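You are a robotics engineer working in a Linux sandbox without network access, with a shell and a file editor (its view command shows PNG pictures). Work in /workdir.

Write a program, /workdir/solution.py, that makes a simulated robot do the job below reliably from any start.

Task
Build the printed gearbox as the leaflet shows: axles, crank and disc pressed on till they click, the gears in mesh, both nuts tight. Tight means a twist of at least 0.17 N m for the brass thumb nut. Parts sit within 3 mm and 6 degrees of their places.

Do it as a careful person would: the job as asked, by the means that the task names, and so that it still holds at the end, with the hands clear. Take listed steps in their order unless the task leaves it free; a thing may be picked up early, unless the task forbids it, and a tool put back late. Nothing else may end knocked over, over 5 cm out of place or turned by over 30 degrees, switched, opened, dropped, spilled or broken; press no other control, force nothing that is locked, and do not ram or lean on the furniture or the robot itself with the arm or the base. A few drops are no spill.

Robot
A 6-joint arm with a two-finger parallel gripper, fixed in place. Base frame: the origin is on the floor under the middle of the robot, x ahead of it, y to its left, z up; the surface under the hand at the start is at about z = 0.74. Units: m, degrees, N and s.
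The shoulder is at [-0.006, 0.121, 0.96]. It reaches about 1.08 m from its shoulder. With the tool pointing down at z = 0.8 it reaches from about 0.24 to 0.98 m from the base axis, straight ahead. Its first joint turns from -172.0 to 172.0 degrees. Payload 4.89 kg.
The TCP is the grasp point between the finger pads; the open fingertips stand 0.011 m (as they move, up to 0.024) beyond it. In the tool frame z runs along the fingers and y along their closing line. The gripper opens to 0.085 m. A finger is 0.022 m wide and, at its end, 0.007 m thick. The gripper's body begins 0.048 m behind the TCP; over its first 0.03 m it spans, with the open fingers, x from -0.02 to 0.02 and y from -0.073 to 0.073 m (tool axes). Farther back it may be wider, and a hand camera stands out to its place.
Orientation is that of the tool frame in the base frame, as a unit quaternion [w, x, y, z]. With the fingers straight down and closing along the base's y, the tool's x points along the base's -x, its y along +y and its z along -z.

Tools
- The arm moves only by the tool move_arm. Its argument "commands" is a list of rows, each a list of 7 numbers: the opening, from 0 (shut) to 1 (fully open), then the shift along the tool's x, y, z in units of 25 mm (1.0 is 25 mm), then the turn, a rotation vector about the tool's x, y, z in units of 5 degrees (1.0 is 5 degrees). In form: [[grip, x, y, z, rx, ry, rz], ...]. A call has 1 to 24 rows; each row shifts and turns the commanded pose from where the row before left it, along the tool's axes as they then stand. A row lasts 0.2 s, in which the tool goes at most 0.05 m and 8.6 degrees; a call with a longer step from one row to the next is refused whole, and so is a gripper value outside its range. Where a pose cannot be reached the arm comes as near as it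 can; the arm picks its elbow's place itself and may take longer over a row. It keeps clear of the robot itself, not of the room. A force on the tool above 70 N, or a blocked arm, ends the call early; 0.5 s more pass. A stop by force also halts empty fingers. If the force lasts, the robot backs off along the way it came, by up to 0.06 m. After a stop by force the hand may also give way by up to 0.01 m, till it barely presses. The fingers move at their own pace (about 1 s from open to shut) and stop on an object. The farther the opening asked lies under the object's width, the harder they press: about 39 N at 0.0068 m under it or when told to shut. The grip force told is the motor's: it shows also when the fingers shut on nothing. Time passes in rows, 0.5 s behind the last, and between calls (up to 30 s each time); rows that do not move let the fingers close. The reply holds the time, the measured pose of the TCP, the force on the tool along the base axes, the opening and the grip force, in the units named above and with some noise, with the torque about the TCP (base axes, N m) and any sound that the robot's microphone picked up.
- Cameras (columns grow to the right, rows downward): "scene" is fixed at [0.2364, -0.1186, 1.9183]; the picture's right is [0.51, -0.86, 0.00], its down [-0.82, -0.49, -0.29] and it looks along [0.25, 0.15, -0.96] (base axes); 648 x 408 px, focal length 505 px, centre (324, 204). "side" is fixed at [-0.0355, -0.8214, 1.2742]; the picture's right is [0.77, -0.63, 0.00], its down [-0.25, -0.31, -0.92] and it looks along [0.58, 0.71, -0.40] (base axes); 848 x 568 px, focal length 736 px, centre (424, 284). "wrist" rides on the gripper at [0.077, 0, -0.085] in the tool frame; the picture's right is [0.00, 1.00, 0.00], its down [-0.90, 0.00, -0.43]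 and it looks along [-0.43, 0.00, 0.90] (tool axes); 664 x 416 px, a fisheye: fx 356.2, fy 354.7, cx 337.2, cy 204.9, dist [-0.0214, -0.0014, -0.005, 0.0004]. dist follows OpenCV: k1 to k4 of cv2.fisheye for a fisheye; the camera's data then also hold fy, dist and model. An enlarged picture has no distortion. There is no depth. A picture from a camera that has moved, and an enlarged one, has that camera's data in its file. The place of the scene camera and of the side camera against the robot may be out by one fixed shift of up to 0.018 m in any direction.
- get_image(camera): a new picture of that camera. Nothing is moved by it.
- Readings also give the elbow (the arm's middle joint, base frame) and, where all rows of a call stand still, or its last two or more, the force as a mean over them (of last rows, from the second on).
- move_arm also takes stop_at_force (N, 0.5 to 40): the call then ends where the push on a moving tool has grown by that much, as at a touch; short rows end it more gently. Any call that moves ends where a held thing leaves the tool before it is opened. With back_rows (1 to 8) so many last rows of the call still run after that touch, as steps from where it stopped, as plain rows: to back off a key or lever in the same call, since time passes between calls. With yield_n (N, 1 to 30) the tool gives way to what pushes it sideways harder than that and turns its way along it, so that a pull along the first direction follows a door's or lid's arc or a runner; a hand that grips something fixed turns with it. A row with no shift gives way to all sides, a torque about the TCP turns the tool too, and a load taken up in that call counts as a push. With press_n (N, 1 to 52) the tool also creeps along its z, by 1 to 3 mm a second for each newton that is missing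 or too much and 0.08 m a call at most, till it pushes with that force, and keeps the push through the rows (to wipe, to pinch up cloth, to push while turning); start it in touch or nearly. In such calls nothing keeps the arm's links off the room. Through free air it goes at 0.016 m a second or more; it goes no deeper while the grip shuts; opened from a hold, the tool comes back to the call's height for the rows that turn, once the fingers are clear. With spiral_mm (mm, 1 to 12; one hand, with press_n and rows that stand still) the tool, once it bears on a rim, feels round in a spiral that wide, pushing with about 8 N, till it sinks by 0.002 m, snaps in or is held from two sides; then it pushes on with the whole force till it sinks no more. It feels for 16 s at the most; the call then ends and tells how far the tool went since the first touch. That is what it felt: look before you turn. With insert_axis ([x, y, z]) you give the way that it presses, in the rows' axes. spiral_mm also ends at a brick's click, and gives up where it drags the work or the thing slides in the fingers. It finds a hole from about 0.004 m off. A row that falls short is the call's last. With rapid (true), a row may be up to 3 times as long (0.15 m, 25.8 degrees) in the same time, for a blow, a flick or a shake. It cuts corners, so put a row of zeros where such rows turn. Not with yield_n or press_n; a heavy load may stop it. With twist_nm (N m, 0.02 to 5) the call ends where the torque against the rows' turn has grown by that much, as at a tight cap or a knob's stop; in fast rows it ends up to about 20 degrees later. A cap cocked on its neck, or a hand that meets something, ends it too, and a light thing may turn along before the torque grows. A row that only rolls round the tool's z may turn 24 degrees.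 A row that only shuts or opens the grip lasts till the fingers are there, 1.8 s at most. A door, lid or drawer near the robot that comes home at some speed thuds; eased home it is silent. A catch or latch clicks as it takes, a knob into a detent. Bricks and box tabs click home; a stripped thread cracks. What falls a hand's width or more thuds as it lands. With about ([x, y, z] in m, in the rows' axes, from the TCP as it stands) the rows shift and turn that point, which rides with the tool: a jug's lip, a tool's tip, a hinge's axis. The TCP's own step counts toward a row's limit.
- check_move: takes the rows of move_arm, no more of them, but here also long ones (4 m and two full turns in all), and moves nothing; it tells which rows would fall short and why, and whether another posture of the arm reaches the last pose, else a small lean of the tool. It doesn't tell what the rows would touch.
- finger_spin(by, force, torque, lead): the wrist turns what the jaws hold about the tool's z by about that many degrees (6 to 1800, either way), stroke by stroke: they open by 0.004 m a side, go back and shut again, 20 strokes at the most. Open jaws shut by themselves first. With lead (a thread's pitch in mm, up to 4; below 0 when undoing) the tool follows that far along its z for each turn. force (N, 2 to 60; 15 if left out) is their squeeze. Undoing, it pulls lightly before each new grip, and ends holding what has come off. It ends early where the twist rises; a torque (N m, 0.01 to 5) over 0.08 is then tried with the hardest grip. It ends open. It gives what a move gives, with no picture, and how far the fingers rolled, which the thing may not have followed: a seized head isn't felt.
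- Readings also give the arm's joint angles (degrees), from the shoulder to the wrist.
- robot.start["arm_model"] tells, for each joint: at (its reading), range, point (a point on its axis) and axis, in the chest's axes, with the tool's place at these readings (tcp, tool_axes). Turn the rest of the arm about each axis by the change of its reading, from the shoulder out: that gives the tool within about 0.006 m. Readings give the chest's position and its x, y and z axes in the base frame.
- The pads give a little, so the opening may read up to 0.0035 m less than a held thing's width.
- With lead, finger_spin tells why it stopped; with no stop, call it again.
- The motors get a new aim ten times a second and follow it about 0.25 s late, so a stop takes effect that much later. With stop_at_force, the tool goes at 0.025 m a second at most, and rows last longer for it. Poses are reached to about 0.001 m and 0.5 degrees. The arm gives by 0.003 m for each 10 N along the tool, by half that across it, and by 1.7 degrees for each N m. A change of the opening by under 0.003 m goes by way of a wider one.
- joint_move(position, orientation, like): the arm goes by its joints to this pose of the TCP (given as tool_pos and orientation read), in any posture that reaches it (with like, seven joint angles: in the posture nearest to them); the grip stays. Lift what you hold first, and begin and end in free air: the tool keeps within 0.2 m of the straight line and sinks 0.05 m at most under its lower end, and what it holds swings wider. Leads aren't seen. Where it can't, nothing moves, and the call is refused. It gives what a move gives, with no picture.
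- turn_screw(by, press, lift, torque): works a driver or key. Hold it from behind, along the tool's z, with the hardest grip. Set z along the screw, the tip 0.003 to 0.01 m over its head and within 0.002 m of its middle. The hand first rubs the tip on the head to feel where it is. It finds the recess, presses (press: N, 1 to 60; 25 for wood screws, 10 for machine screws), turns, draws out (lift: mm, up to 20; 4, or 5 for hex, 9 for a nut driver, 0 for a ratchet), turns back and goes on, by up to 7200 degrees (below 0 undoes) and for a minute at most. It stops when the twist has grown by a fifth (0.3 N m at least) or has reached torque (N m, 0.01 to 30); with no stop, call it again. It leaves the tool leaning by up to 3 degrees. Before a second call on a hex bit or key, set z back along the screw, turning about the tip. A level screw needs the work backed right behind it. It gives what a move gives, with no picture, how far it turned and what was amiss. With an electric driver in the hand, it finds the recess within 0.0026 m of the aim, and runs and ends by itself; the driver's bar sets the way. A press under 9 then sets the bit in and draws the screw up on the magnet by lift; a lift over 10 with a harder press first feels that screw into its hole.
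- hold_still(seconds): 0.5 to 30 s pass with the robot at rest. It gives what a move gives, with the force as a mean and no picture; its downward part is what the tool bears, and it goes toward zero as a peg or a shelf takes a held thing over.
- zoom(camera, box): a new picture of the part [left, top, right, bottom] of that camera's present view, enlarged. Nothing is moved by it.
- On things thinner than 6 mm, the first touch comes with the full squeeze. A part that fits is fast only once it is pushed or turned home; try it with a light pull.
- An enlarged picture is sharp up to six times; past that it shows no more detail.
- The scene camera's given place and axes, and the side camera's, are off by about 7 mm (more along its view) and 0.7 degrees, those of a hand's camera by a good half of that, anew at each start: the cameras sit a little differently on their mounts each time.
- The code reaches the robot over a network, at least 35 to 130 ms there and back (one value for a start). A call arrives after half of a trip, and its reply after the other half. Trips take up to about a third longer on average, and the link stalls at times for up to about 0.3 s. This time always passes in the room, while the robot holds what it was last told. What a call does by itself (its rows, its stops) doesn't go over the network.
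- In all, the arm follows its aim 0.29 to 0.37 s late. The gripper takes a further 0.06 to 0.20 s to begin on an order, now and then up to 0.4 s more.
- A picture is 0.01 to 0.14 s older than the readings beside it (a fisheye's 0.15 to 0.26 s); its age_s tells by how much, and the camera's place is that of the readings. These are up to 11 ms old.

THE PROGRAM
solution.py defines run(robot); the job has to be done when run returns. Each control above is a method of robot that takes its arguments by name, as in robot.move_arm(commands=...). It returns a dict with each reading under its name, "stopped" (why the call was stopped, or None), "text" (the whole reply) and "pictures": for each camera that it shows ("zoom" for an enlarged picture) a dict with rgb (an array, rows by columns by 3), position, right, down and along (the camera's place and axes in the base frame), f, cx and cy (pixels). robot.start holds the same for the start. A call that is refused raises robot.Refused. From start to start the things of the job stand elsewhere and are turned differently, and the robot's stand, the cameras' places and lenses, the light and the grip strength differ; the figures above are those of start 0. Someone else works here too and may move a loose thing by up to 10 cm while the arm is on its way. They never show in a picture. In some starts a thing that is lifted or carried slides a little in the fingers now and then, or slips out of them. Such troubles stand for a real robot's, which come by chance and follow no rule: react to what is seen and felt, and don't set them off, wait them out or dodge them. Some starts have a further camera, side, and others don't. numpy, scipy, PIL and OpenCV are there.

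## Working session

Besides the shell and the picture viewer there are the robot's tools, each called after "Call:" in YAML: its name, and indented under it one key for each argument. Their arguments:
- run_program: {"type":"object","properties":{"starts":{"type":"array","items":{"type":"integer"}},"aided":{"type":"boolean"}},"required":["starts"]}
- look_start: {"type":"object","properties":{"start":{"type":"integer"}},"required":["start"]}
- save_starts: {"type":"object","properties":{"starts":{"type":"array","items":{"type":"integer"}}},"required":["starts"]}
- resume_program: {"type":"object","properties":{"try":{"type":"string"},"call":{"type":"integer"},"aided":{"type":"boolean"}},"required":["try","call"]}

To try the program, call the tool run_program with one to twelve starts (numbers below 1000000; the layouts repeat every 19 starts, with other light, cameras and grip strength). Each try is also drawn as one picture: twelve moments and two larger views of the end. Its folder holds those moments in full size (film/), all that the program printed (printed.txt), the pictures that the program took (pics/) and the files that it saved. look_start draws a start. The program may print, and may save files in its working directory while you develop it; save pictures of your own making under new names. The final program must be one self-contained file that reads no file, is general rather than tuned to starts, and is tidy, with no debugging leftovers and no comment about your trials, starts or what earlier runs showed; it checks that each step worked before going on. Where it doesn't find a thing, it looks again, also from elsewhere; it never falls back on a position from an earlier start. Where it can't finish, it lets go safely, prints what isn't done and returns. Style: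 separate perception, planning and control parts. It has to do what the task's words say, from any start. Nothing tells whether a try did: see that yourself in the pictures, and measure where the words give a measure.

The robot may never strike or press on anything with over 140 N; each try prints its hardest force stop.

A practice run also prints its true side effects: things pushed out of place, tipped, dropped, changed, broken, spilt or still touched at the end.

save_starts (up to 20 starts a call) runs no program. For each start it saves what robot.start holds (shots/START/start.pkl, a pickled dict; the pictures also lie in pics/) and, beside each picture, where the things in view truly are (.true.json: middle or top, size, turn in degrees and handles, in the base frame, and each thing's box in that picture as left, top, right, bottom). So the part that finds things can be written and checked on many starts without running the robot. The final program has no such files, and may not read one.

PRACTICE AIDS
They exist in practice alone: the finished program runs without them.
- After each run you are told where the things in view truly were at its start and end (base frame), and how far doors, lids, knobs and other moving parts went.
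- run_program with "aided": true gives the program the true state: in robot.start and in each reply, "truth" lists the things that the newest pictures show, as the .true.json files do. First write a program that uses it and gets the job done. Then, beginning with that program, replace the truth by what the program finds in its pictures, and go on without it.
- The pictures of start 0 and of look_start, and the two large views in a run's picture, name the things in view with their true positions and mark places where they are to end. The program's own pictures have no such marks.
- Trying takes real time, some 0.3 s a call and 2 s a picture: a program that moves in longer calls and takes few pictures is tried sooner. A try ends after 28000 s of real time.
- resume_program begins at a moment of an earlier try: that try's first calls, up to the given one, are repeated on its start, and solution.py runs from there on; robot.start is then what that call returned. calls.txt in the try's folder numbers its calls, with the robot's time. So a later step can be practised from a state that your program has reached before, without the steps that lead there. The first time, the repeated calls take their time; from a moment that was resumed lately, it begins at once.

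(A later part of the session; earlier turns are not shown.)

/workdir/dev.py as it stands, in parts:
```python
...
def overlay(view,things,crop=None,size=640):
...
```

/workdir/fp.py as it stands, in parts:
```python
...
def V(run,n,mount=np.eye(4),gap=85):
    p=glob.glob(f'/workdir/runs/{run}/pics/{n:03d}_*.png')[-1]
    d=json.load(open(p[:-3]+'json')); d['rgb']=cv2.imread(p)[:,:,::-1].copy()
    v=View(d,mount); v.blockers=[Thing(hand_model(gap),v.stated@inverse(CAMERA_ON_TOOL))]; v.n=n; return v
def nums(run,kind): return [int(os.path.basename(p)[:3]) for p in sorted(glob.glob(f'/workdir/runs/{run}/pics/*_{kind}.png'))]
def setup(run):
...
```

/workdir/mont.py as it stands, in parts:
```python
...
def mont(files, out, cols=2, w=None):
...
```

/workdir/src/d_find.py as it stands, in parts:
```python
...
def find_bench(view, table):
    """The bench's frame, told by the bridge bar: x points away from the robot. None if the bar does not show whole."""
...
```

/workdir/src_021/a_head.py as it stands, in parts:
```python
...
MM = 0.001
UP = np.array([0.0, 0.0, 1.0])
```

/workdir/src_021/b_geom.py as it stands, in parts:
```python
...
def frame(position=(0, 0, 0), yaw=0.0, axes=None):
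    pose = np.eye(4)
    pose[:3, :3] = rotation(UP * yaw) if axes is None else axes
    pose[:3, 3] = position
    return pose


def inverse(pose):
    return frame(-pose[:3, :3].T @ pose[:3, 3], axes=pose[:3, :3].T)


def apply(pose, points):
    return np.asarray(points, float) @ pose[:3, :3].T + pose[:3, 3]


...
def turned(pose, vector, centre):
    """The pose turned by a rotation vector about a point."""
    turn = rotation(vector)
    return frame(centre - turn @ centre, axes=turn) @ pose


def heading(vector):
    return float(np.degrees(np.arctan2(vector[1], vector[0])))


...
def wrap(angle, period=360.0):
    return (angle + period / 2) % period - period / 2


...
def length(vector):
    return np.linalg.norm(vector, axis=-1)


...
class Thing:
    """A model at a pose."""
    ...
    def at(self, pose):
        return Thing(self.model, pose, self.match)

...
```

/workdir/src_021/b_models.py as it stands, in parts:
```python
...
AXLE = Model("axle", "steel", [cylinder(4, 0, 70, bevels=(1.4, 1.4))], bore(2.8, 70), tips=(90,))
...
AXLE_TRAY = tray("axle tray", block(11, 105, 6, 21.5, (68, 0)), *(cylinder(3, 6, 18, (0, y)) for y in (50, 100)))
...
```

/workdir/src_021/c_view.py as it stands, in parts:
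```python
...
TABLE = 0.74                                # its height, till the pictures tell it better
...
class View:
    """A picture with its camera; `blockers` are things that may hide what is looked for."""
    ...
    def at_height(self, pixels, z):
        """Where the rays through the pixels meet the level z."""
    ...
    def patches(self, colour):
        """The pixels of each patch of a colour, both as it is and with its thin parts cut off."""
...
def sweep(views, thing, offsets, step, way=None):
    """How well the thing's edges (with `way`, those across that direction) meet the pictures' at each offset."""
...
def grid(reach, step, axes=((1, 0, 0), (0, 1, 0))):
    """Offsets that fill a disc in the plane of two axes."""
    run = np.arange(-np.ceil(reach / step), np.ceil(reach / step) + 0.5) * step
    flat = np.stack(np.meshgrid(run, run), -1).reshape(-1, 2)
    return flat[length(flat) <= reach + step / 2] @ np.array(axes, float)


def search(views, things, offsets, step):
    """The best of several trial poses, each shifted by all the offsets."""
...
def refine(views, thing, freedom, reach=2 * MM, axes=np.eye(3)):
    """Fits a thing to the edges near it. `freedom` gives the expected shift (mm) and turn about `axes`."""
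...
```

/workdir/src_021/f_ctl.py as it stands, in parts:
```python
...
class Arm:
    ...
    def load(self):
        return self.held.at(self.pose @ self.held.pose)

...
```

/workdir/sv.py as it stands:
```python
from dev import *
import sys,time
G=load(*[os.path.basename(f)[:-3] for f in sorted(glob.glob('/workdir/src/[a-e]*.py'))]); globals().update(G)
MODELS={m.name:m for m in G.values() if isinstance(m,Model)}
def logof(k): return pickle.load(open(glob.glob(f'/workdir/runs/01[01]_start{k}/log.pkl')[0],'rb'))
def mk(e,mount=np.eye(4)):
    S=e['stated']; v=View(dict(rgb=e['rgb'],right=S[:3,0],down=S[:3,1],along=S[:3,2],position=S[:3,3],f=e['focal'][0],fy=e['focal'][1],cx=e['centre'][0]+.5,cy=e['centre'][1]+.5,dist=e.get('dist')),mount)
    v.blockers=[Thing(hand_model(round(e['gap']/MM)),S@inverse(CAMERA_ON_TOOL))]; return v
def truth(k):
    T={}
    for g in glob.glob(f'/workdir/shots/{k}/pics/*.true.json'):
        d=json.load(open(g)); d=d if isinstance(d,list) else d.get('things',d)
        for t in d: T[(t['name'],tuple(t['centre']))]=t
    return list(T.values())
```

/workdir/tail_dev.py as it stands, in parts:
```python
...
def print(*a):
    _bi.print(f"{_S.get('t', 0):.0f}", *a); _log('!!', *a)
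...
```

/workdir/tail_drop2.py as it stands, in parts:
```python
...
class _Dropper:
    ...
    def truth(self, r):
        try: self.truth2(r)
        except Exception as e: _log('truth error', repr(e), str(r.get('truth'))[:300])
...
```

View /workdir/v/a.png

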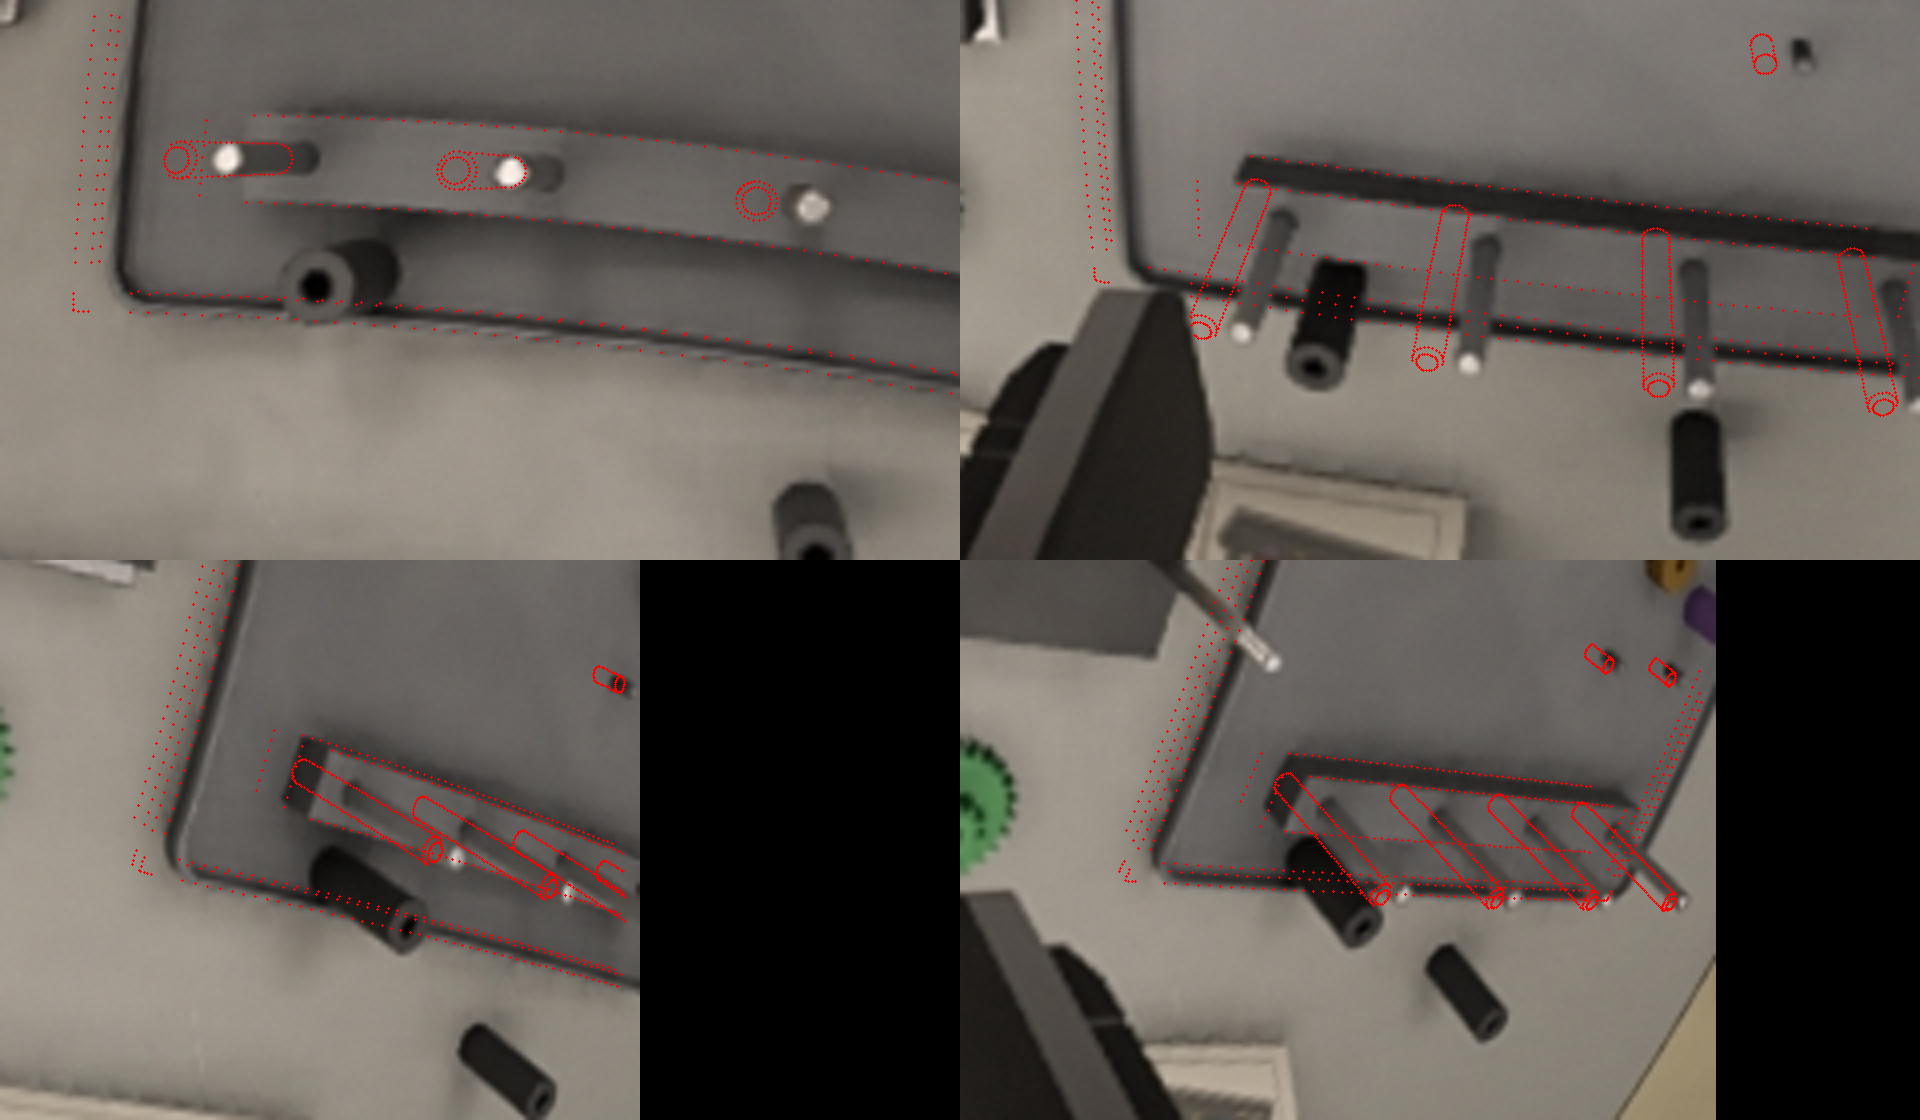

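```bash
cd /workdir && cat > t103.py <<'E'
from fp import *
run='023_start79'; B,M=setup(run)
z=nums(run,'zoom'); w=[n for n in nums(run,'wrist') if 0<n<z[0]][-9:]
vs=[V(run,n,M) for n in w]
guess=Thing(AXLE_TRAY,B.pose@frame((-0.082,0.59,0))); print(guess.position,guess.yaw,B.trays[0].position)
near=sorted(vs,key=lambda v:length(v.eye-guess.middle))[:4]; print([v.n for v in near])
for turns, reach, step in ((range(-8, 9, 2), 0.06, 4 * MM), (np.arange(-3, 3.1, 0.5), 12 * MM, 1.5 * MM)):
    trials = [guess.at(turned(guess.pose, UP * turn, guess.position)) for turn in turns]
    guess = search(near, trials, grid(reach, step), step); print(guess.position,guess.yaw,guess.match)
g=refine(near,guess,(2,2,0,0,0,1)); print(g.position,g.yaw,g.match)
t=Thing(AXLE_TRAY,frame((0.6246,0.315,0.739),0)); t=refine(near,t,(2,2,0,0,0,1)); print('true',t.position,t.yaw,t.match)
for step in (4,1.5): print(step,sweep(near,t,np.arange(-20,21,2)[:,None]*np.array([0,MM,0]),step*MM).round(2))
mont([overlay(v,[t]) for v in near],2,'v/a.png') if 0 else cv2.imwrite('v/a.png',np.vstack([np.hstack([overlay(v,[t]) for v in near[i:i+2]]) for i in (0,2)]))
for run in sorted(glob.glob('runs/02[23]_*')):
    B,M=setup(os.path.basename(run)); ax=[p for p in B.loose if p.model is AXLE]
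    print(run,[ (apply(inverse(B.trays[0].pose),p.position)*1000).round(1)[:2] for p in ax], (apply(inverse(B.pose),B.trays[0].position)*1000).round(), (apply(inverse(B.pose),B.trays[1].position)*1000).round())
E
python t103.py
```

```text
[0.5966 0.2375 0.739 ] 6.608308315277114 [0.6246 0.3033 0.739 ]
[11, 7, 15, 17]
[0.6246 0.2895 0.739 ] -1.3916916847228862 0.3611191707626482
[0.6246 0.3015 0.739 ] -0.3916916847228862 0.3914001299510093
[0.6246 0.3033 0.739 ] -0.8847460218144363 0.4914398442920303
true [0.6248 0.3149 0.739 ] -0.9006622723567972 0.6554072364785236
4 [0.38 0.39 0.41 0.43 0.47 0.5  0.54 0.55 0.56 0.56 0.55 0.55 0.54 0.53 0.5  0.47 0.43 0.38 0.36 0.35 0.34]
1.5 [0.35 0.36 0.36 0.38 0.4  0.43 0.47 0.5  0.5  0.53 0.53 0.5  0.46 0.45 0.42 0.38 0.33 0.32 0.32 0.31 0.31]
runs/022_start65 [array([66.8, 29. ]), array([ 66.9, -31. ]), array([66.7, 89.3]), array([ 66.8, -91.7])] [-92. 581.   0.] [-94.  -9.   0.]
runs/022_start66 [array([ 67.5, -31. ]), array([67.4, 29. ]), array([ 67.6, -91. ]), array([67.4, 89.2])] [-101.  599.    0.] [-96.   9.   0.]
runs/022_start67 [array([ 67.4, -91. ]), array([67.2, 29. ]), array([ 67.3, -31. ]), array([66.7, 88.6])] [-79. 586.   0.] [-80.  -4.   0.]
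runs/022_start68 [array([ 68. , -91.1]), array([ 67.5, -31.3]), array([66.8, 28.8]), array([66.4, 88.7])] [-95. 609.   0.] [-94.  17.   0.]
runs/022_start69 [array([ 68.1, -90.4]), array([ 67.8, -30.4]), array([67.1, 29.7]), array([66. , 89.4])] [-77. 598.   0.] [-76.   7.   0.]
runs/022_start70 [array([67. , 29.2]), array([ 67.2, -91.1]), array([ 67.2, -31. ]), array([66.5, 88.9])] [-75. 584.   0.] [-73.  -7.   0.]
runs/022_start71 [array([ 67.4, -89.6]), array([ 67.5, -29.6]), array([67.1, 30.2]), array([66.9, 90.2])] [-105.  605.    0.] [-91.   4.   0.]
runs/022_start72 [array([ 67.7, -90.9]), array([ 67.4, -30.9]), array([67.5, 28.9]), array([67.4, 88.7])] [-94. 612.   0.] [-97.  21.   0.]
runs/023_start73 [array([ 67.9, -29.7]), array([ 68.2, -89.6]), array([67.4, 30.4]), array([67.7, 90.2])] [-93. 601.   0.] [-109.   11.    0.]
runs/023_start74 [array([67.3, 29. ]), array([ 67.6, -90.8]), array([ 67.5, -30.9]), array([67.2, 88.7])] [-79. 598.   0.] [-82.   7.   0.]
runs/023_start75 [array([ 67.6, -30.9]), array([ 67.7, -90.9]), array([67.5, 29. ]), array([67.2, 88.8])] [-80. 594.   0.] [-80.   3.   0.]
runs/023_start76 [array([ 67.6, -91. ]), array([ 67.4, -31.1]), array([67.2, 28.9]), array([67.2, 88.8])] [-87. 585.   0.] [-88.   0.   0.]
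runs/023_start77 [array([ 67.6, -90.6]), array([ 67.5, -30.6]), array([67.4, 29.2]), array([67.4, 89. ])] [-78. 602.   0.] [-77.  11.   0.]
runs/023_start78 [array([ 67.8, -91.2]), array([ 67.6, -31.1]), array([67.5, 28.8]), array([67.2, 88.6])] [-94. 584.   0.] [-85.   2.   0.]
runs/023_start79 [array([ 66.9, -86.6]), array([64.4, 32.5]), array([66.5, 94.2])] [-47. 652.   0.] [-90.  65.   0.]
runs/023_start80 [array([ 67.7, -90.9]), array([67.5, 29. ]), array([ 67.8, -31. ]), array([66.7, 88.8])] [-62. 589.   0.] [-70. -10.   0.]
```

View /workdir/v/a.png

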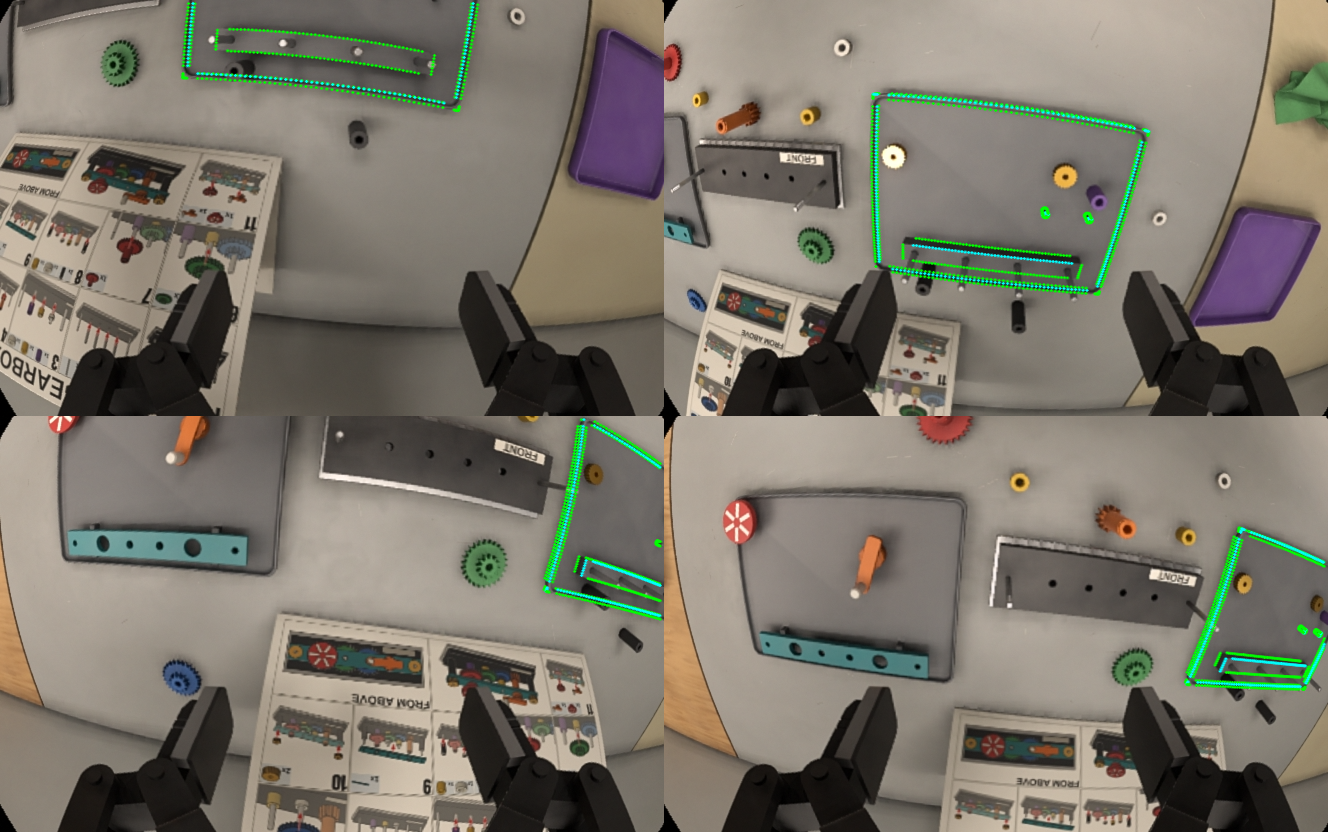

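```bash
cd /workdir && cat > t104.py <<'E'
from fp import *
import re
rows=[]
for run in sorted(glob.glob('runs/0[12]*_start*')):
    k=int(re.search(r'start(\d+)',run).group(1)); 
    if int(run[5:8])<14: continue
    bar=[t for t in truth(k%19) if 'bar' in t['name']]
    res=[]
    for p in sorted(glob.glob(f'{run}/pics/000_*.png')):
        d=json.load(open(p[:-3]+'json')); d['rgb']=cv2.imread(p)[:,:,::-1].copy(); pose=find_bench(View(d),TABLE)
        if pose is not None and bar:
            e=(pose[:2,3]-np.array(bar[0]['centre'][:2]))*1000; a=wrap(heading(pose[:3,0])-bar[0]['yaw']-90,180)
            res.append(f"{p[-9:-4]} {e.round()} {a:.1f}" + (' <<<' if length(e)>35 or abs(a)>4 else ''))
    print(run[5:],res)
E
python t104.py | awk 'length>0' | head -90; python - <<'E'
import cv2
im=cv2.imread('/workdir/runs/023_start79/pics/000_scene.png'); cv2.imwrite('/workdir/v/a.png',cv2.resize(im,None,fx=2,fy=2,interpolation=cv2.INTER_CUBIC))
E
```

```text
014_start1 []
014_start2 []
014_start3 []
014_start4 []
014_start6 []
014_start7 []
014_start8 []
014_start9 []
015_start10 []
015_start11 []
015_start12 []
015_start13 []
015_start14 []
015_start15 []
015_start16 []
015_start5 []
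016_start0 []
016_start1 []
016_start16 []
016_start17 []
016_start18 []
016_start2 []
016_start3 []
016_start7 []
017_start20 []
017_start21 []
017_start22 []
017_start26 []
017_start27 []
017_start28 []
017_start36 []
017_start37 []
018_start38 ['scene [-6. -4.] 0.5', '_side [16.  3.] -0.6']
018_start39 ['_side [-11.  -1.] 0.5', 'wrist [-4. -0.] 0.1']
018_start42 ['scene [  3. -15.] 0.0']
018_start43 ['scene [-6.  3.] 0.5', '_side [ 8. -4.] 0.1']
018_start44 ['scene [ 6. -7.] -0.3']
018_start48 ['scene [ 1. -0.] -0.2', '_side [-2. 13.] -0.2']
018_start49 ['scene [18. -9.] 0.5', 'wrist [-14.  -0.] 0.4']
018_start50 ['scene [ 4. -1.] -0.2', '_side [-7. -8.] -0.1', 'wrist [-13.   2.] 0.5']
019_start49 ['scene [18. -9.] 0.5', 'wrist [-14.  -0.] 0.4']
019_start51 ['scene [-12. -14.] -0.2', 'wrist [-14.  29.] -0.4']
019_start52 ['scene [  2. -23.] -0.0', 'wrist [1. 4.] 0.8']
019_start53 ['scene [ 10. -27.] 0.3', 'wrist [2. 2.] 0.2']
019_start54 ['scene [ 2. 14.] 0.2', '_side [-6. -8.] -0.2', 'wrist [0. 1.] -0.6']
019_start59 ['scene [13. 20.] 0.6', 'wrist [-4.  3.] 0.1']
019_start60 ['scene [-17. -12.] -0.7', 'wrist [-6. -1.] 0.1']
019_start64 ['scene [ 10. -15.] 0.4', '_side [17. -2.] 0.3', 'wrist [ 7. -9.] 0.1']
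020_start0 ['scene [-4. 13.] 1.3', '_side [-2. -4.] 0.9', 'wrist [-11.  14.] 0.5']
020_start13 ['scene [ 16. -12.] 0.2', '_side [-24.  23.] -0.6', 'wrist [ 0. -4.] -0.3']
020_start14 ['scene [ 9. -3.] 0.1', '_side [1. 9.] 0.1']
020_start16 ['wrist [-4. -3.] -0.2']
020_start17 ['scene [-14.  -5.] 0.1']
020_start2 ['scene [ 7. -4.] 0.4', 'wrist [1. 1.] 0.7']
020_start5 ['scene [16. -8.] -0.3', '_side [13.  3.] 0.1']
020_start9 ['scene [-4. -5.] 0.1', '_side [-0. 14.] 0.8']
021_start10 ['scene [-21. -13.] -0.8', '_side [ 7. 11.] -0.4', 'wrist [-12.   3.] 0.2']
021_start12 ['scene [  5. -17.] -0.1', 'wrist [ 2. -1.] 0.1']
021_start2 ['scene [ 7. -4.] 0.3', 'wrist [1. 1.] 0.7']
021_start3 ['scene [ 20. -13.] -0.4', '_side [35. 11.] 0.3 <<<']
021_start4 ['scene [11. 11.] 0.1', '_side [-7.  1.] 1.1']
021_start6 ['scene [18. 12.] -0.6', '_side [ 9. 18.] 0.1']
021_start64 ['scene [ 10. -15.] 0.4', '_side [17. -2.] 0.3', 'wrist [ 7. -9.] 0.1']
021_start8 ['scene [ 3. -1.] 0.8', '_side [2. 3.] 0.5', 'wrist [-3. -8.] 0.0']
022_start65 ['scene [ 9. 10.] -0.2']
022_start66 ['scene [16. -9.] -0.3', 'wrist [-10.  12.] -0.4']
022_start67 ['scene [0. 6.] 0.0']
022_start68 ['scene [ 14. -18.] -0.2', '_side [3. 3.] 0.2', 'wrist [-4.  1.] -0.3']
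022_start69 ['scene [-3. -8.] -0.1', '_side [-24.  12.] -0.5', 'wrist [-14.   2.] -1.0']
022_start70 ['scene [-9.  6.] -0.4', '_side [ 6. 13.] -1.1']
022_start71 ['scene [11. -5.] 0.1', '_side [  1. -15.] 1.9', 'wrist [-2. -2.] 0.2']
022_start72 []
023_start73 ['scene [29. -9.] 0.6', 'wrist [1. 1.] -0.1']
023_start74 ['scene [ 1. -7.] 0.3', '_side [4. 1.] 0.5']
023_start75 []
023_start76 ['scene [11. -1.] -0.1', '_side [-15.   7.] -0.0', 'wrist [-6. 20.] 0.3']
023_start77 ['scene [ -2. -11.] -0.1', '_side [9. 6.] -0.3', 'wrist [0. 2.] -0.2']
023_start78 ['scene [ 6. -2.] -0.3']
023_start79 ['_side [ 18. -54.] 6.6 <<<']
023_start80 ['scene [-10.   8.] -0.2']
```

View /workdir/v/a.png

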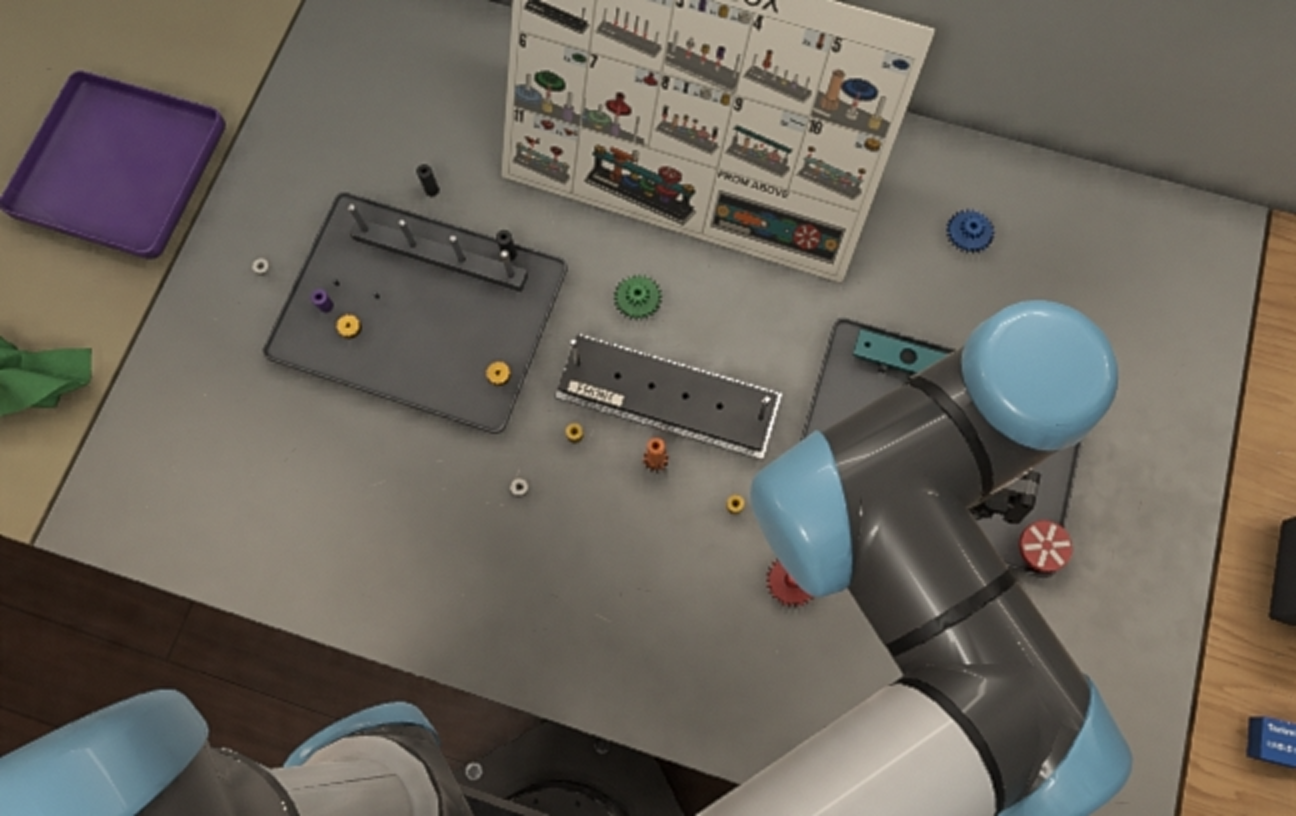

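```bash
cd /workdir && python - <<'E'
from fp import *
p='runs/023_start79/pics/000_side.png'
d=json.load(open(p[:-3]+'json')); d['rgb']=cv2.imread(p)[:,:,::-1].copy(); v=View(d); im=v.rgb.copy()
for px in v.patches('teal'):
    pts=v.at_height(px,TABLE+.025)[:,:2]; r=cv2.minAreaRect(pts.astype(np.float32))
    if max(r[1])>.1: print(len(px),r); im[px[:,1],px[:,0]]=(255,0,255)
print(v.eye, v.pose[:3,2])
cv2.imwrite('v/a.png',im[:,:,::-1])
E
cat src/e_plan.py
```

```text
790 ((0.7460014820098877, -0.3391679525375366), (0.056911032646894455, 0.21009592711925507), 6.6083083152771)
396 ((0.7492783069610596, -0.2285086214542389), (0.047434743493795395, 0.11565922945737839), 11.852476119995117)
[-0.0169  0.7075  1.123 ] [ 0.7192 -0.6322 -0.2883]


@dataclass
class Hold:
    """Where the pads bear on a part (mm): their distance, the stretch of its axis, and the level of the fingertips."""
    width: float
    zone: tuple
    level: float
    yaws: tuple = tuple(range(0, 360, 15))
    x: float = 0


BY_SMALL_WHEEL, BY_BIG_WHEEL = Hold(27.4, (9, 18), 10, tuple(range(15, 360, 30))), Hold(56, (0, 9), -2)
HOLDS = {AXLE: [Hold(8, (10, 70), 45)], SHORT: [Hold(18, (0, 9), 1.5)], MEDIUM: [Hold(18, (0, 18), 4)],
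         LONG: [Hold(18, (0, 27), 13)], PILLAR: [Hold(18, (0, 46), 30)], NUT: [Hold(24.6, (0, 11.5), 2)],
         PINION: [Hold(17.8, (18, 66), 46)], RED: [Hold(17.8, (9, 39), 20), BY_BIG_WHEEL],
         BLUE: [BY_SMALL_WHEEL, BY_BIG_WHEEL], GREEN: [BY_SMALL_WHEEL, BY_BIG_WHEEL],
         BAR: [Hold(30, (0, 8), -2, (0, 180))], DISC: [Hold(52, (15, 24), 12)],
         CRANK: [Hold(26, (0, 15), 2, (0, 180)), Hold(12, (21, 40), 24, x=33.2)]}


@dataclass
class Step:
    """A part's place (mm): along the base, the height of its foot over the deck, and the height at which it enters."""
    model: Model
    x: float
    seat: float
    entry: float = 56
    loose: float = 0    # how far above its seat it comes to rest before it is pressed or screwed home
    clicks: bool = False

    @property
    def place(self):
        return np.array([self.x, 0, DECK + self.seat]) * MM

    @property
    def travel(self):
        """How far the part goes down from where it enters, in metres."""
        return (self.entry - self.seat) * MM

    def __str__(self):
        return f"the {self.model.name} at x = {self.x:.0f} mm"


STEPS = [*(Step(AXLE, x, -14, 0, 2, True) for x in AXLE_X),
         Step(SHORT, AXLE_X[1], 0), Step(MEDIUM, AXLE_X[2], 0), Step(LONG, AXLE_X[3], 0),
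         Step(PINION, AXLE_X[0], 0), Step(BLUE, AXLE_X[1], 9), Step(GREEN, AXLE_X[2], 18), Step(RED, AXLE_X[3], 27),
         Step(PILLAR, -STUD, 0, 68), Step(PILLAR, STUD, 0, 68), Step(MEDIUM, AXLE_X[1], 27), Step(SHORT, AXLE_X[2], 36),
         Step(BAR, 0, 46, 68), Step(NUT, -STUD, 54, 68, 6), Step(NUT, STUD, 54, 68, 6),
         Step(CRANK, AXLE_X[0], 56, 66, 5, True), Step(DISC, AXLE_X[3], 56, 66, 5, True)]
DRIVEN_BY = {BLUE: PINION, GREEN: BLUE, RED: GREEN}
TOOTH = 360 / 26
HOVER = 80 * MM      # the height over the deck at which a part is lined up
SEATED = 2.5 * MM    # how high a part may seem to be in a picture and yet be in its place
LEANS = sorted(product(range(-50, 51, 10), range(-45, 46, 15)), key=length)    # of the shut hand: pitch and roll


@dataclass
class Grip:
    part: Thing
    pose: np.ndarray
    width: float
    opening: float
    direct: bool    # whether the part can go to its place without being set down first
    cost: float


def upright_pitch(held):
    """The lean of the tool at which the part in the hand stands upright."""
    return float(np.degrees(np.arctan2(held.pose[0, 2], -held.pose[2, 2])))


def hanging(up, gap):
    """How far the hand, with a margin for the camera, hangs under the TCP if `up` is the vertical in the tool's frame."""
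    return np.maximum(-(up @ hand_model(round(gap / MM)).corners.T).min(-1), 4 * MM - (up @ HOUSING.corners.T).min(-1))


def lowest(pose, gap):
    return pose[2, 3] - hanging(pose[2, :3], gap)


def touching(point, yaw, pitch, roll):
    """The pose of the shut hand with the lowest edge of its fingertips at a point."""
    axes = hand_axes(yaw, pitch) @ rotation((roll, 0, 0))
    corners = np.array([(x, y, fingertip(0)) for x, y in product((-11 * MM, 11 * MM), (-7 * MM, 7 * MM))]) @ axes.T
    return frame(point - corners[corners[:, 2] < corners[:, 2].min() + MM].mean(0), axes=axes)


def alike(pose, other):
    """Whether the fingers stand about the same way in two poses."""
    local = inverse(pose) @ other
    return length(local[:3, 3]) < 12 * MM and abs(local[1, 1]) > 0.9 and local[2, 2] > 0.95


def setting(held, width):
    """How best to set a part down, upright or an axle flat: the cost, the tool's lean, and its height over the table."""
    pitches = np.arange(-65, 61, 5) + upright_pitch(held) % 5
    ups = np.column_stack([np.sin(np.radians(pitches)), 0 * pitches, -np.cos(np.radians(pitches))])
    amiss = abs(abs(wrap(pitches - upright_pitch(held))) - 90 * (held.model is AXLE))
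    part, hand = -(ups @ held.cloud.T).min(1), hanging(ups, width) + 1.2 * MM
    costs = amiss / 8 + np.maximum(0, hand - part) / (2 * MM) + np.maximum(0, abs(pitches) - 50) / 10
    return min(zip(costs, pitches, np.maximum(part, hand)))


class Planner:
    """Chooses grips, and the poses of the hand at a part's place, from what is known of the bench."""

    def __init__(self, kinematics, bench):
        self.kinematics, self.bench = kinematics, bench
        self.failed = []    # poses of the tool that are better not tried again

    def space(self, *extra, without=None):
        loose = [part for part in self.bench.loose if part is not without]
        return Space(self.kinematics, self.bench.table, [*self.bench.fixed, *loose, *extra])

    def urgency(self, part):
        """The order in which to take like parts: first one that is in the way, then those seen well, the nearest first."""
        base = self.bench.base
        return base.distance(part.cloud).min() > 10 * MM, part.match < SURE, length(part.middle - base.middle)

    def reaches(self, pose, rise, slack=0):
        return all(self.kinematics.posture(shifted(pose, UP * z)).possible(slack) for z in (0, rise))

    def wanted_yaw(self, model):
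        """The turn that a part should have on the base, and the period after which it is as good again."""
        if model in DRIVEN_BY:
            driver = next(part for part in self.bench.fitted if part.model is DRIVEN_BY[model])
            return TOOTH / 2 - driver.yaw * 12 / 26, TOOTH
        return 0, model.period if model in (BAR, CRANK) else 0

    def seated(self, held, step, yaw):
        """The pose of the tool, turned about so, at which the part in the hand is in its place."""
        base, (wanted, period) = self.bench.base, self.wanted_yaw(step.model)
        pose = frame(axes=hand_axes(yaw, upright_pitch(held)))
        if period:
            pose = frame(yaw=wrap(base.yaw + wanted - held.at(pose @ held.pose).yaw, period)) @ pose
        return shifted(pose, apply(base.pose, step.place) - apply(pose, held.position))

    def seating(self, held, width, step, slack=0):
        """The best such pose, with the fingers across the base if they can be; None if there is none."""
        space, options = self.space(), []
        for turn in sorted(range(0, 360, 15), key=lambda turn: abs(wrap(turn, 180))):
            pose = self.seated(held, step, self.bench.base.yaw + turn)
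            roll = abs(self.kinematics.posture(pose).roll)
            if self.reaches(pose, HOVER - step.seat * MM, slack) and roll < (140 if step.model is NUT else 163) + 4 * slack:
                floor = pose[2, 3] - fingertip(width) - 12 * MM
                room = min(space.room(pose, gap, above=floor) for gap in (width, width + 10 * MM))
                if room > -slack * MM and lowest(pose, width) > self.bench.table + 10 * MM:
                    options.append((abs(wrap(turn, 180)) / 30 + roll / 180 + max(0, 1 - room / (3 * MM)), len(options), pose))
            if options and min(options)[0] < abs(wrap(turn, 180)) / 30:
                break
        return min(options)[2] if options else None

    def pushing(self, point, height):
        """Poses of the shut hand, straight above a point, from which it can press on it."""
        space = self.space()
        for turn in sorted(range(0, 360, 15), key=lambda turn: abs(wrap(turn - 90, 180))):
            pose = frame(point + UP * fingertip(0), axes=hand_axes(self.bench.base.yaw + turn))
            if self.reaches(pose, height) and space.room(pose, 0, above=point[2] + MM) > 2 * MM:
                yield shifted(pose, UP * height)

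    def parking(self, held, width, near):
        """A pose of the tool that sets the part down on a free spot within easy reach; None if there is none."""
        _, pitch, height = setting(held, width)
        space, origin = self.space(), self.kinematics.origin
        runs = [np.arange(low + 0.1, high - 0.1, 0.02) for low, high in BENCH_TOP]
        spots = [self.bench.support(apply(self.bench.pose, (x, y, 0))) for x, y in product(*runs)]
        spots = [spot for spot in spots if 0.42 < length((spot - origin)[:2]) < 0.75]
        for spot in sorted(spots, key=lambda spot: length(spot - near)):
            others = space.points[space.points[:, 2] > spot[2] + MM]
            if spot[2] > self.bench.table + 10 * MM or length((others - spot)[:, :2]).min() < held.model.radius + 0.04:
                continue
            for turn in sorted(range(-180, 180, 30), key=abs):
                pose = frame(UP * (spot[2] + height), axes=hand_axes(heading(spot - origin) + turn, pitch))
                pose = shifted(pose, (spot - apply(pose, held.middle)) * [1, 1, 0])
                if (self.reaches(pose, 0.08) and self.kinematics.posture(pose).stretch > 0.27
                        and all(length(pose[:3, 3] - other[:3, 3]) > 0.04 for other in self.failed)
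                        and space.room(pose, width + 20 * MM, above=spot[2] + MM) > 12 * MM):
                    return pose
        return None

    def grip_options(self, part):
        """Ways to take a part with their costs, the cheapest first: hold, yaw, lean, shift across, lift and spare opening."""
        axis, options = part.pose[:3, 2], []
        for rank, hold in enumerate(HOLDS[part.model]):
            yaws = part.yaw + np.array(hold.yaws) if abs(axis[2]) > 0.96 else heading(axis) + np.array([0, 180])
            for yaw, pitch in product(yaws, (0, *(side * lean for lean in (8, 16, 24, 32, 40, 45, 50, 60) for side in (-1, 1)))):
                askew = np.degrees(np.arccos(np.clip(-hand_axes(yaw, pitch)[:, 2] @ axis, -1, 1)))
                cost = 3 * rank + askew / 10 + max(0, abs(pitch) - 45) / 5 + (2 if pitch else 0)
                options += [(cost + abs(shift) / 5 + lift / 4 + (14 - spare) / 8, hold, yaw, pitch, shift * MM, lift * MM, spare * MM)
                            for shift, lift, spare in product((0, -4, 4, -8, 8), (0, 2, 4.5, 8), (14, 7))]
        return sorted(options, key=lambda option: option[0])

    def grip(self, part, step):
        """The best grip on a part for a step, from either end if that is all the same; None if there is none."""
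        around = self.space(without=part)
        around.keep_near(part.middle, 0.4)
        ends = [part, part.reversed()] if part.model in REVERSIBLE and tilt(part.pose) > 45 else [part]
        return min(filter(None, (self.best_grip(end, step, around) for end in ends)), key=lambda grip: grip.cost, default=None)

    def best_grip(self, part, step, around):
        ground = min(self.bench.support(part.middle)[2], part.footing[2])
        itself, best, least = Space(self.kinematics, ground, [part]), None, np.inf
        for cost, hold, yaw, pitch, shift, lift, spare in self.grip_options(part):
            if cost >= least:
                break
            width, axes = hold.width * MM, hand_axes(yaw, pitch)
            first, last = max(hold.level, hold.zone[0]), hold.zone[1]
            pinch = apply(part.pose, np.array([hold.x, 0, (first + last) / 2]) * MM)
            pose = frame(pinch + axes @ (shift, 0, ((first + last) / 2 - hold.level) * MM - fingertip(width)), axes=axes)
            pose = shifted(pose, UP * (lift + max(0, ground + 1.2 * MM - lowest(pose, width))))
            held = part.at(inverse(pose) @ part.pose)
            line = apply(held.pose, [(hold.x * MM, 0, z * MM) for z in np.arange(hold.zone[0] + 0.5, hold.zone[1])])
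            contact = ((abs(line[:, 0]) < 9.5 * MM) & (line[:, 2] < fingertip(width)) & (line[:, 2] > -0.015)).sum()
            cost += 2 * max(0, 1 - contact / (last - first)) + 4 * sum(alike(pose, other) for other in self.failed)
            if contact < 3 or cost >= least or not self.reaches(pose, part.model.height + 0.02):
                continue
            plain = hold is HOLDS[part.model][0] and abs(upright_pitch(held)) < 3 and not (shift and part.model is NUT)
            direct, detour = plain or part.model in (AXLE, BAR), (12 if part.model is AXLE else 3) + setting(held, width)[0]
            if not direct and cost + detour >= least:
                continue
            room = min(around.room(pose, gap, above=ground + MM) for gap in (width + spare, width + 2 * MM))
            cost += max(0, 7 - room / MM) / 2 + abs(self.kinematics.posture(pose).roll) / 400
            if room < 0.6 * MM or cost >= least or itself.room(pose, width + 3 * MM, above=ground) < 0.2 * MM:
                continue
            way_out = min(around.room(shifted(pose, UP * z), width + spare) for z in (0.03, 0.06, 0.09))
            cost += max(0, 10 - way_out / MM) / 2 + 15 * (way_out < min(room, 4 * MM) - MM)
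            direct = direct and self.seating(held, width, step) is not None
            cost += 0 if direct else detour
            if cost < least:
                best, least = Grip(part, pose, width, width + spare, direct, cost), cost
        return best

    def remoteness(self, point):
        """How far a point lies outside the ring in which the hand works with ease."""
        return max(0.0, abs(length((point - self.kinematics.origin)[:2]) - 0.58) - 0.26)

    def ways_out(self, part, space):
        """Headings and distances by which a part can be moved into the open without meeting anything, the best first."""
        foot, ways = part.footing, []
        others = space.points[space.points[:, 2] > foot[2] + MM]
        for yaw, far in product(range(0, 360, 15), (0.015, 0.03, 0.06)):
            way = direction(yaw) * far
            gaps = [part.at(shifted(part.pose, way * share)).distance(others).min(initial=0.06) for share in np.linspace(0, 1, 9)]
            gain = self.remoteness(foot) - self.remoteness(foot + way)
            if min(gaps) > min(gaps[0], 2 * MM) - MM and gain >= 0 and self.bench.holds(foot + 2 * way):
                ways.append((-gain / 2 - gaps[-1] - far / 4, yaw, far))
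        return [(yaw, far) for _, yaw, far in sorted(ways)]

    def passes(self, pose, way, space, margin):
        """Whether the shut hand can go from a pose along a way with so much room."""
        poses = (shifted(pose, way * share) for share in np.linspace(1, 0, int(length(way) / (8 * MM)) + 2))
        return all(self.reaches(other, 0.02) and space.room(other, 0) > margin for other in poses)

    def behind(self, part, yaw, space):
        """Poses in which the shut fingertips stand just behind a part that is to move with a heading, the plainest first."""
        around, way, hand, poses = frame(part.footing, yaw), direction(yaw), hand_model(0), []
        cloud = part.cloud
        (back, right, _), (_, left, top) = (extreme(apply(inverse(around), cloud), axis=0) for extreme in (np.min, np.max))
        for aside, (pitch, roll), turn in product((0, 0.55 * left, 0.55 * right), LEANS[::2], (0, 180, 90, -90)):
            pose = touching(apply(around, (back - 0.03, aside, min(top / 3, 6 * MM))), yaw + turn, pitch, roll)
            if lowest(pose, 0) > self.bench.table + MM and self.reaches(shifted(pose, way * 0.03), 0):
                for _ in range(4):
                    pose = shifted(pose, way * (hand.distance(apply(inverse(pose), cloud)).min() - 3 * MM))
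                if space.room(pose, 0) > 1.5 * MM:
                    poses.append(pose)
        return poses

    def shoving(self, part):
        """A pose of the shut hand behind a part, a shift that pushes the part into the open, and how much of it is idle."""
        space, whole = self.space(without=part), self.space()
        space.keep_near(part.middle, 0.4)
        poses = lru_cache(lambda yaw: self.behind(part, yaw, space))
        for (yaw, far), margin in product(self.ways_out(part, space), (3.5 * MM, 1.5 * MM)):
            for pose, run_up in product(poses(yaw), (0, 0.02)):
                start, way = shifted(pose, -direction(yaw) * run_up), direction(yaw) * (run_up + 3 * MM + far)
                if (not any(alike(start, other) for other in self.failed)
                        and self.passes(start, way, space, margin) and self.passes(start, UP * 0.08, whole, margin / 2)):
                    return start, way, run_up + 3 * MM
        return None

    def dragging(self, part):
        """A pose in which the shut fingertips bear on a part, and a shift that draws it into the open; None if there is none."""
        space, foot, cloud, options = self.space(without=part), part.footing, part.cloud, []
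        space.keep_near(foot, 0.4)
        apart = length((cloud - foot)[:, :2])
        top = np.r_[foot[:2], cloud[apart < apart.min() + 4 * MM, 2].max()]
        for yaw, (pitch, roll) in product(range(0, 360, 15), LEANS):
            pose = touching(top, yaw, pitch, roll)
            if self.reaches(pose, 0.02) and space.room(pose, 0) > 2 * MM:
                options.append((np.hypot(pitch, roll) / 10 - min(space.room(pose, 0) / MM, 8), len(options), pose))
        for (yaw, far), (_, _, pose) in product(self.ways_out(part, space), sorted(options)[:40]):
            if self.passes(pose, direction(yaw) * far, space, 2 * MM):
                return pose, direction(yaw) * far
        return None
```

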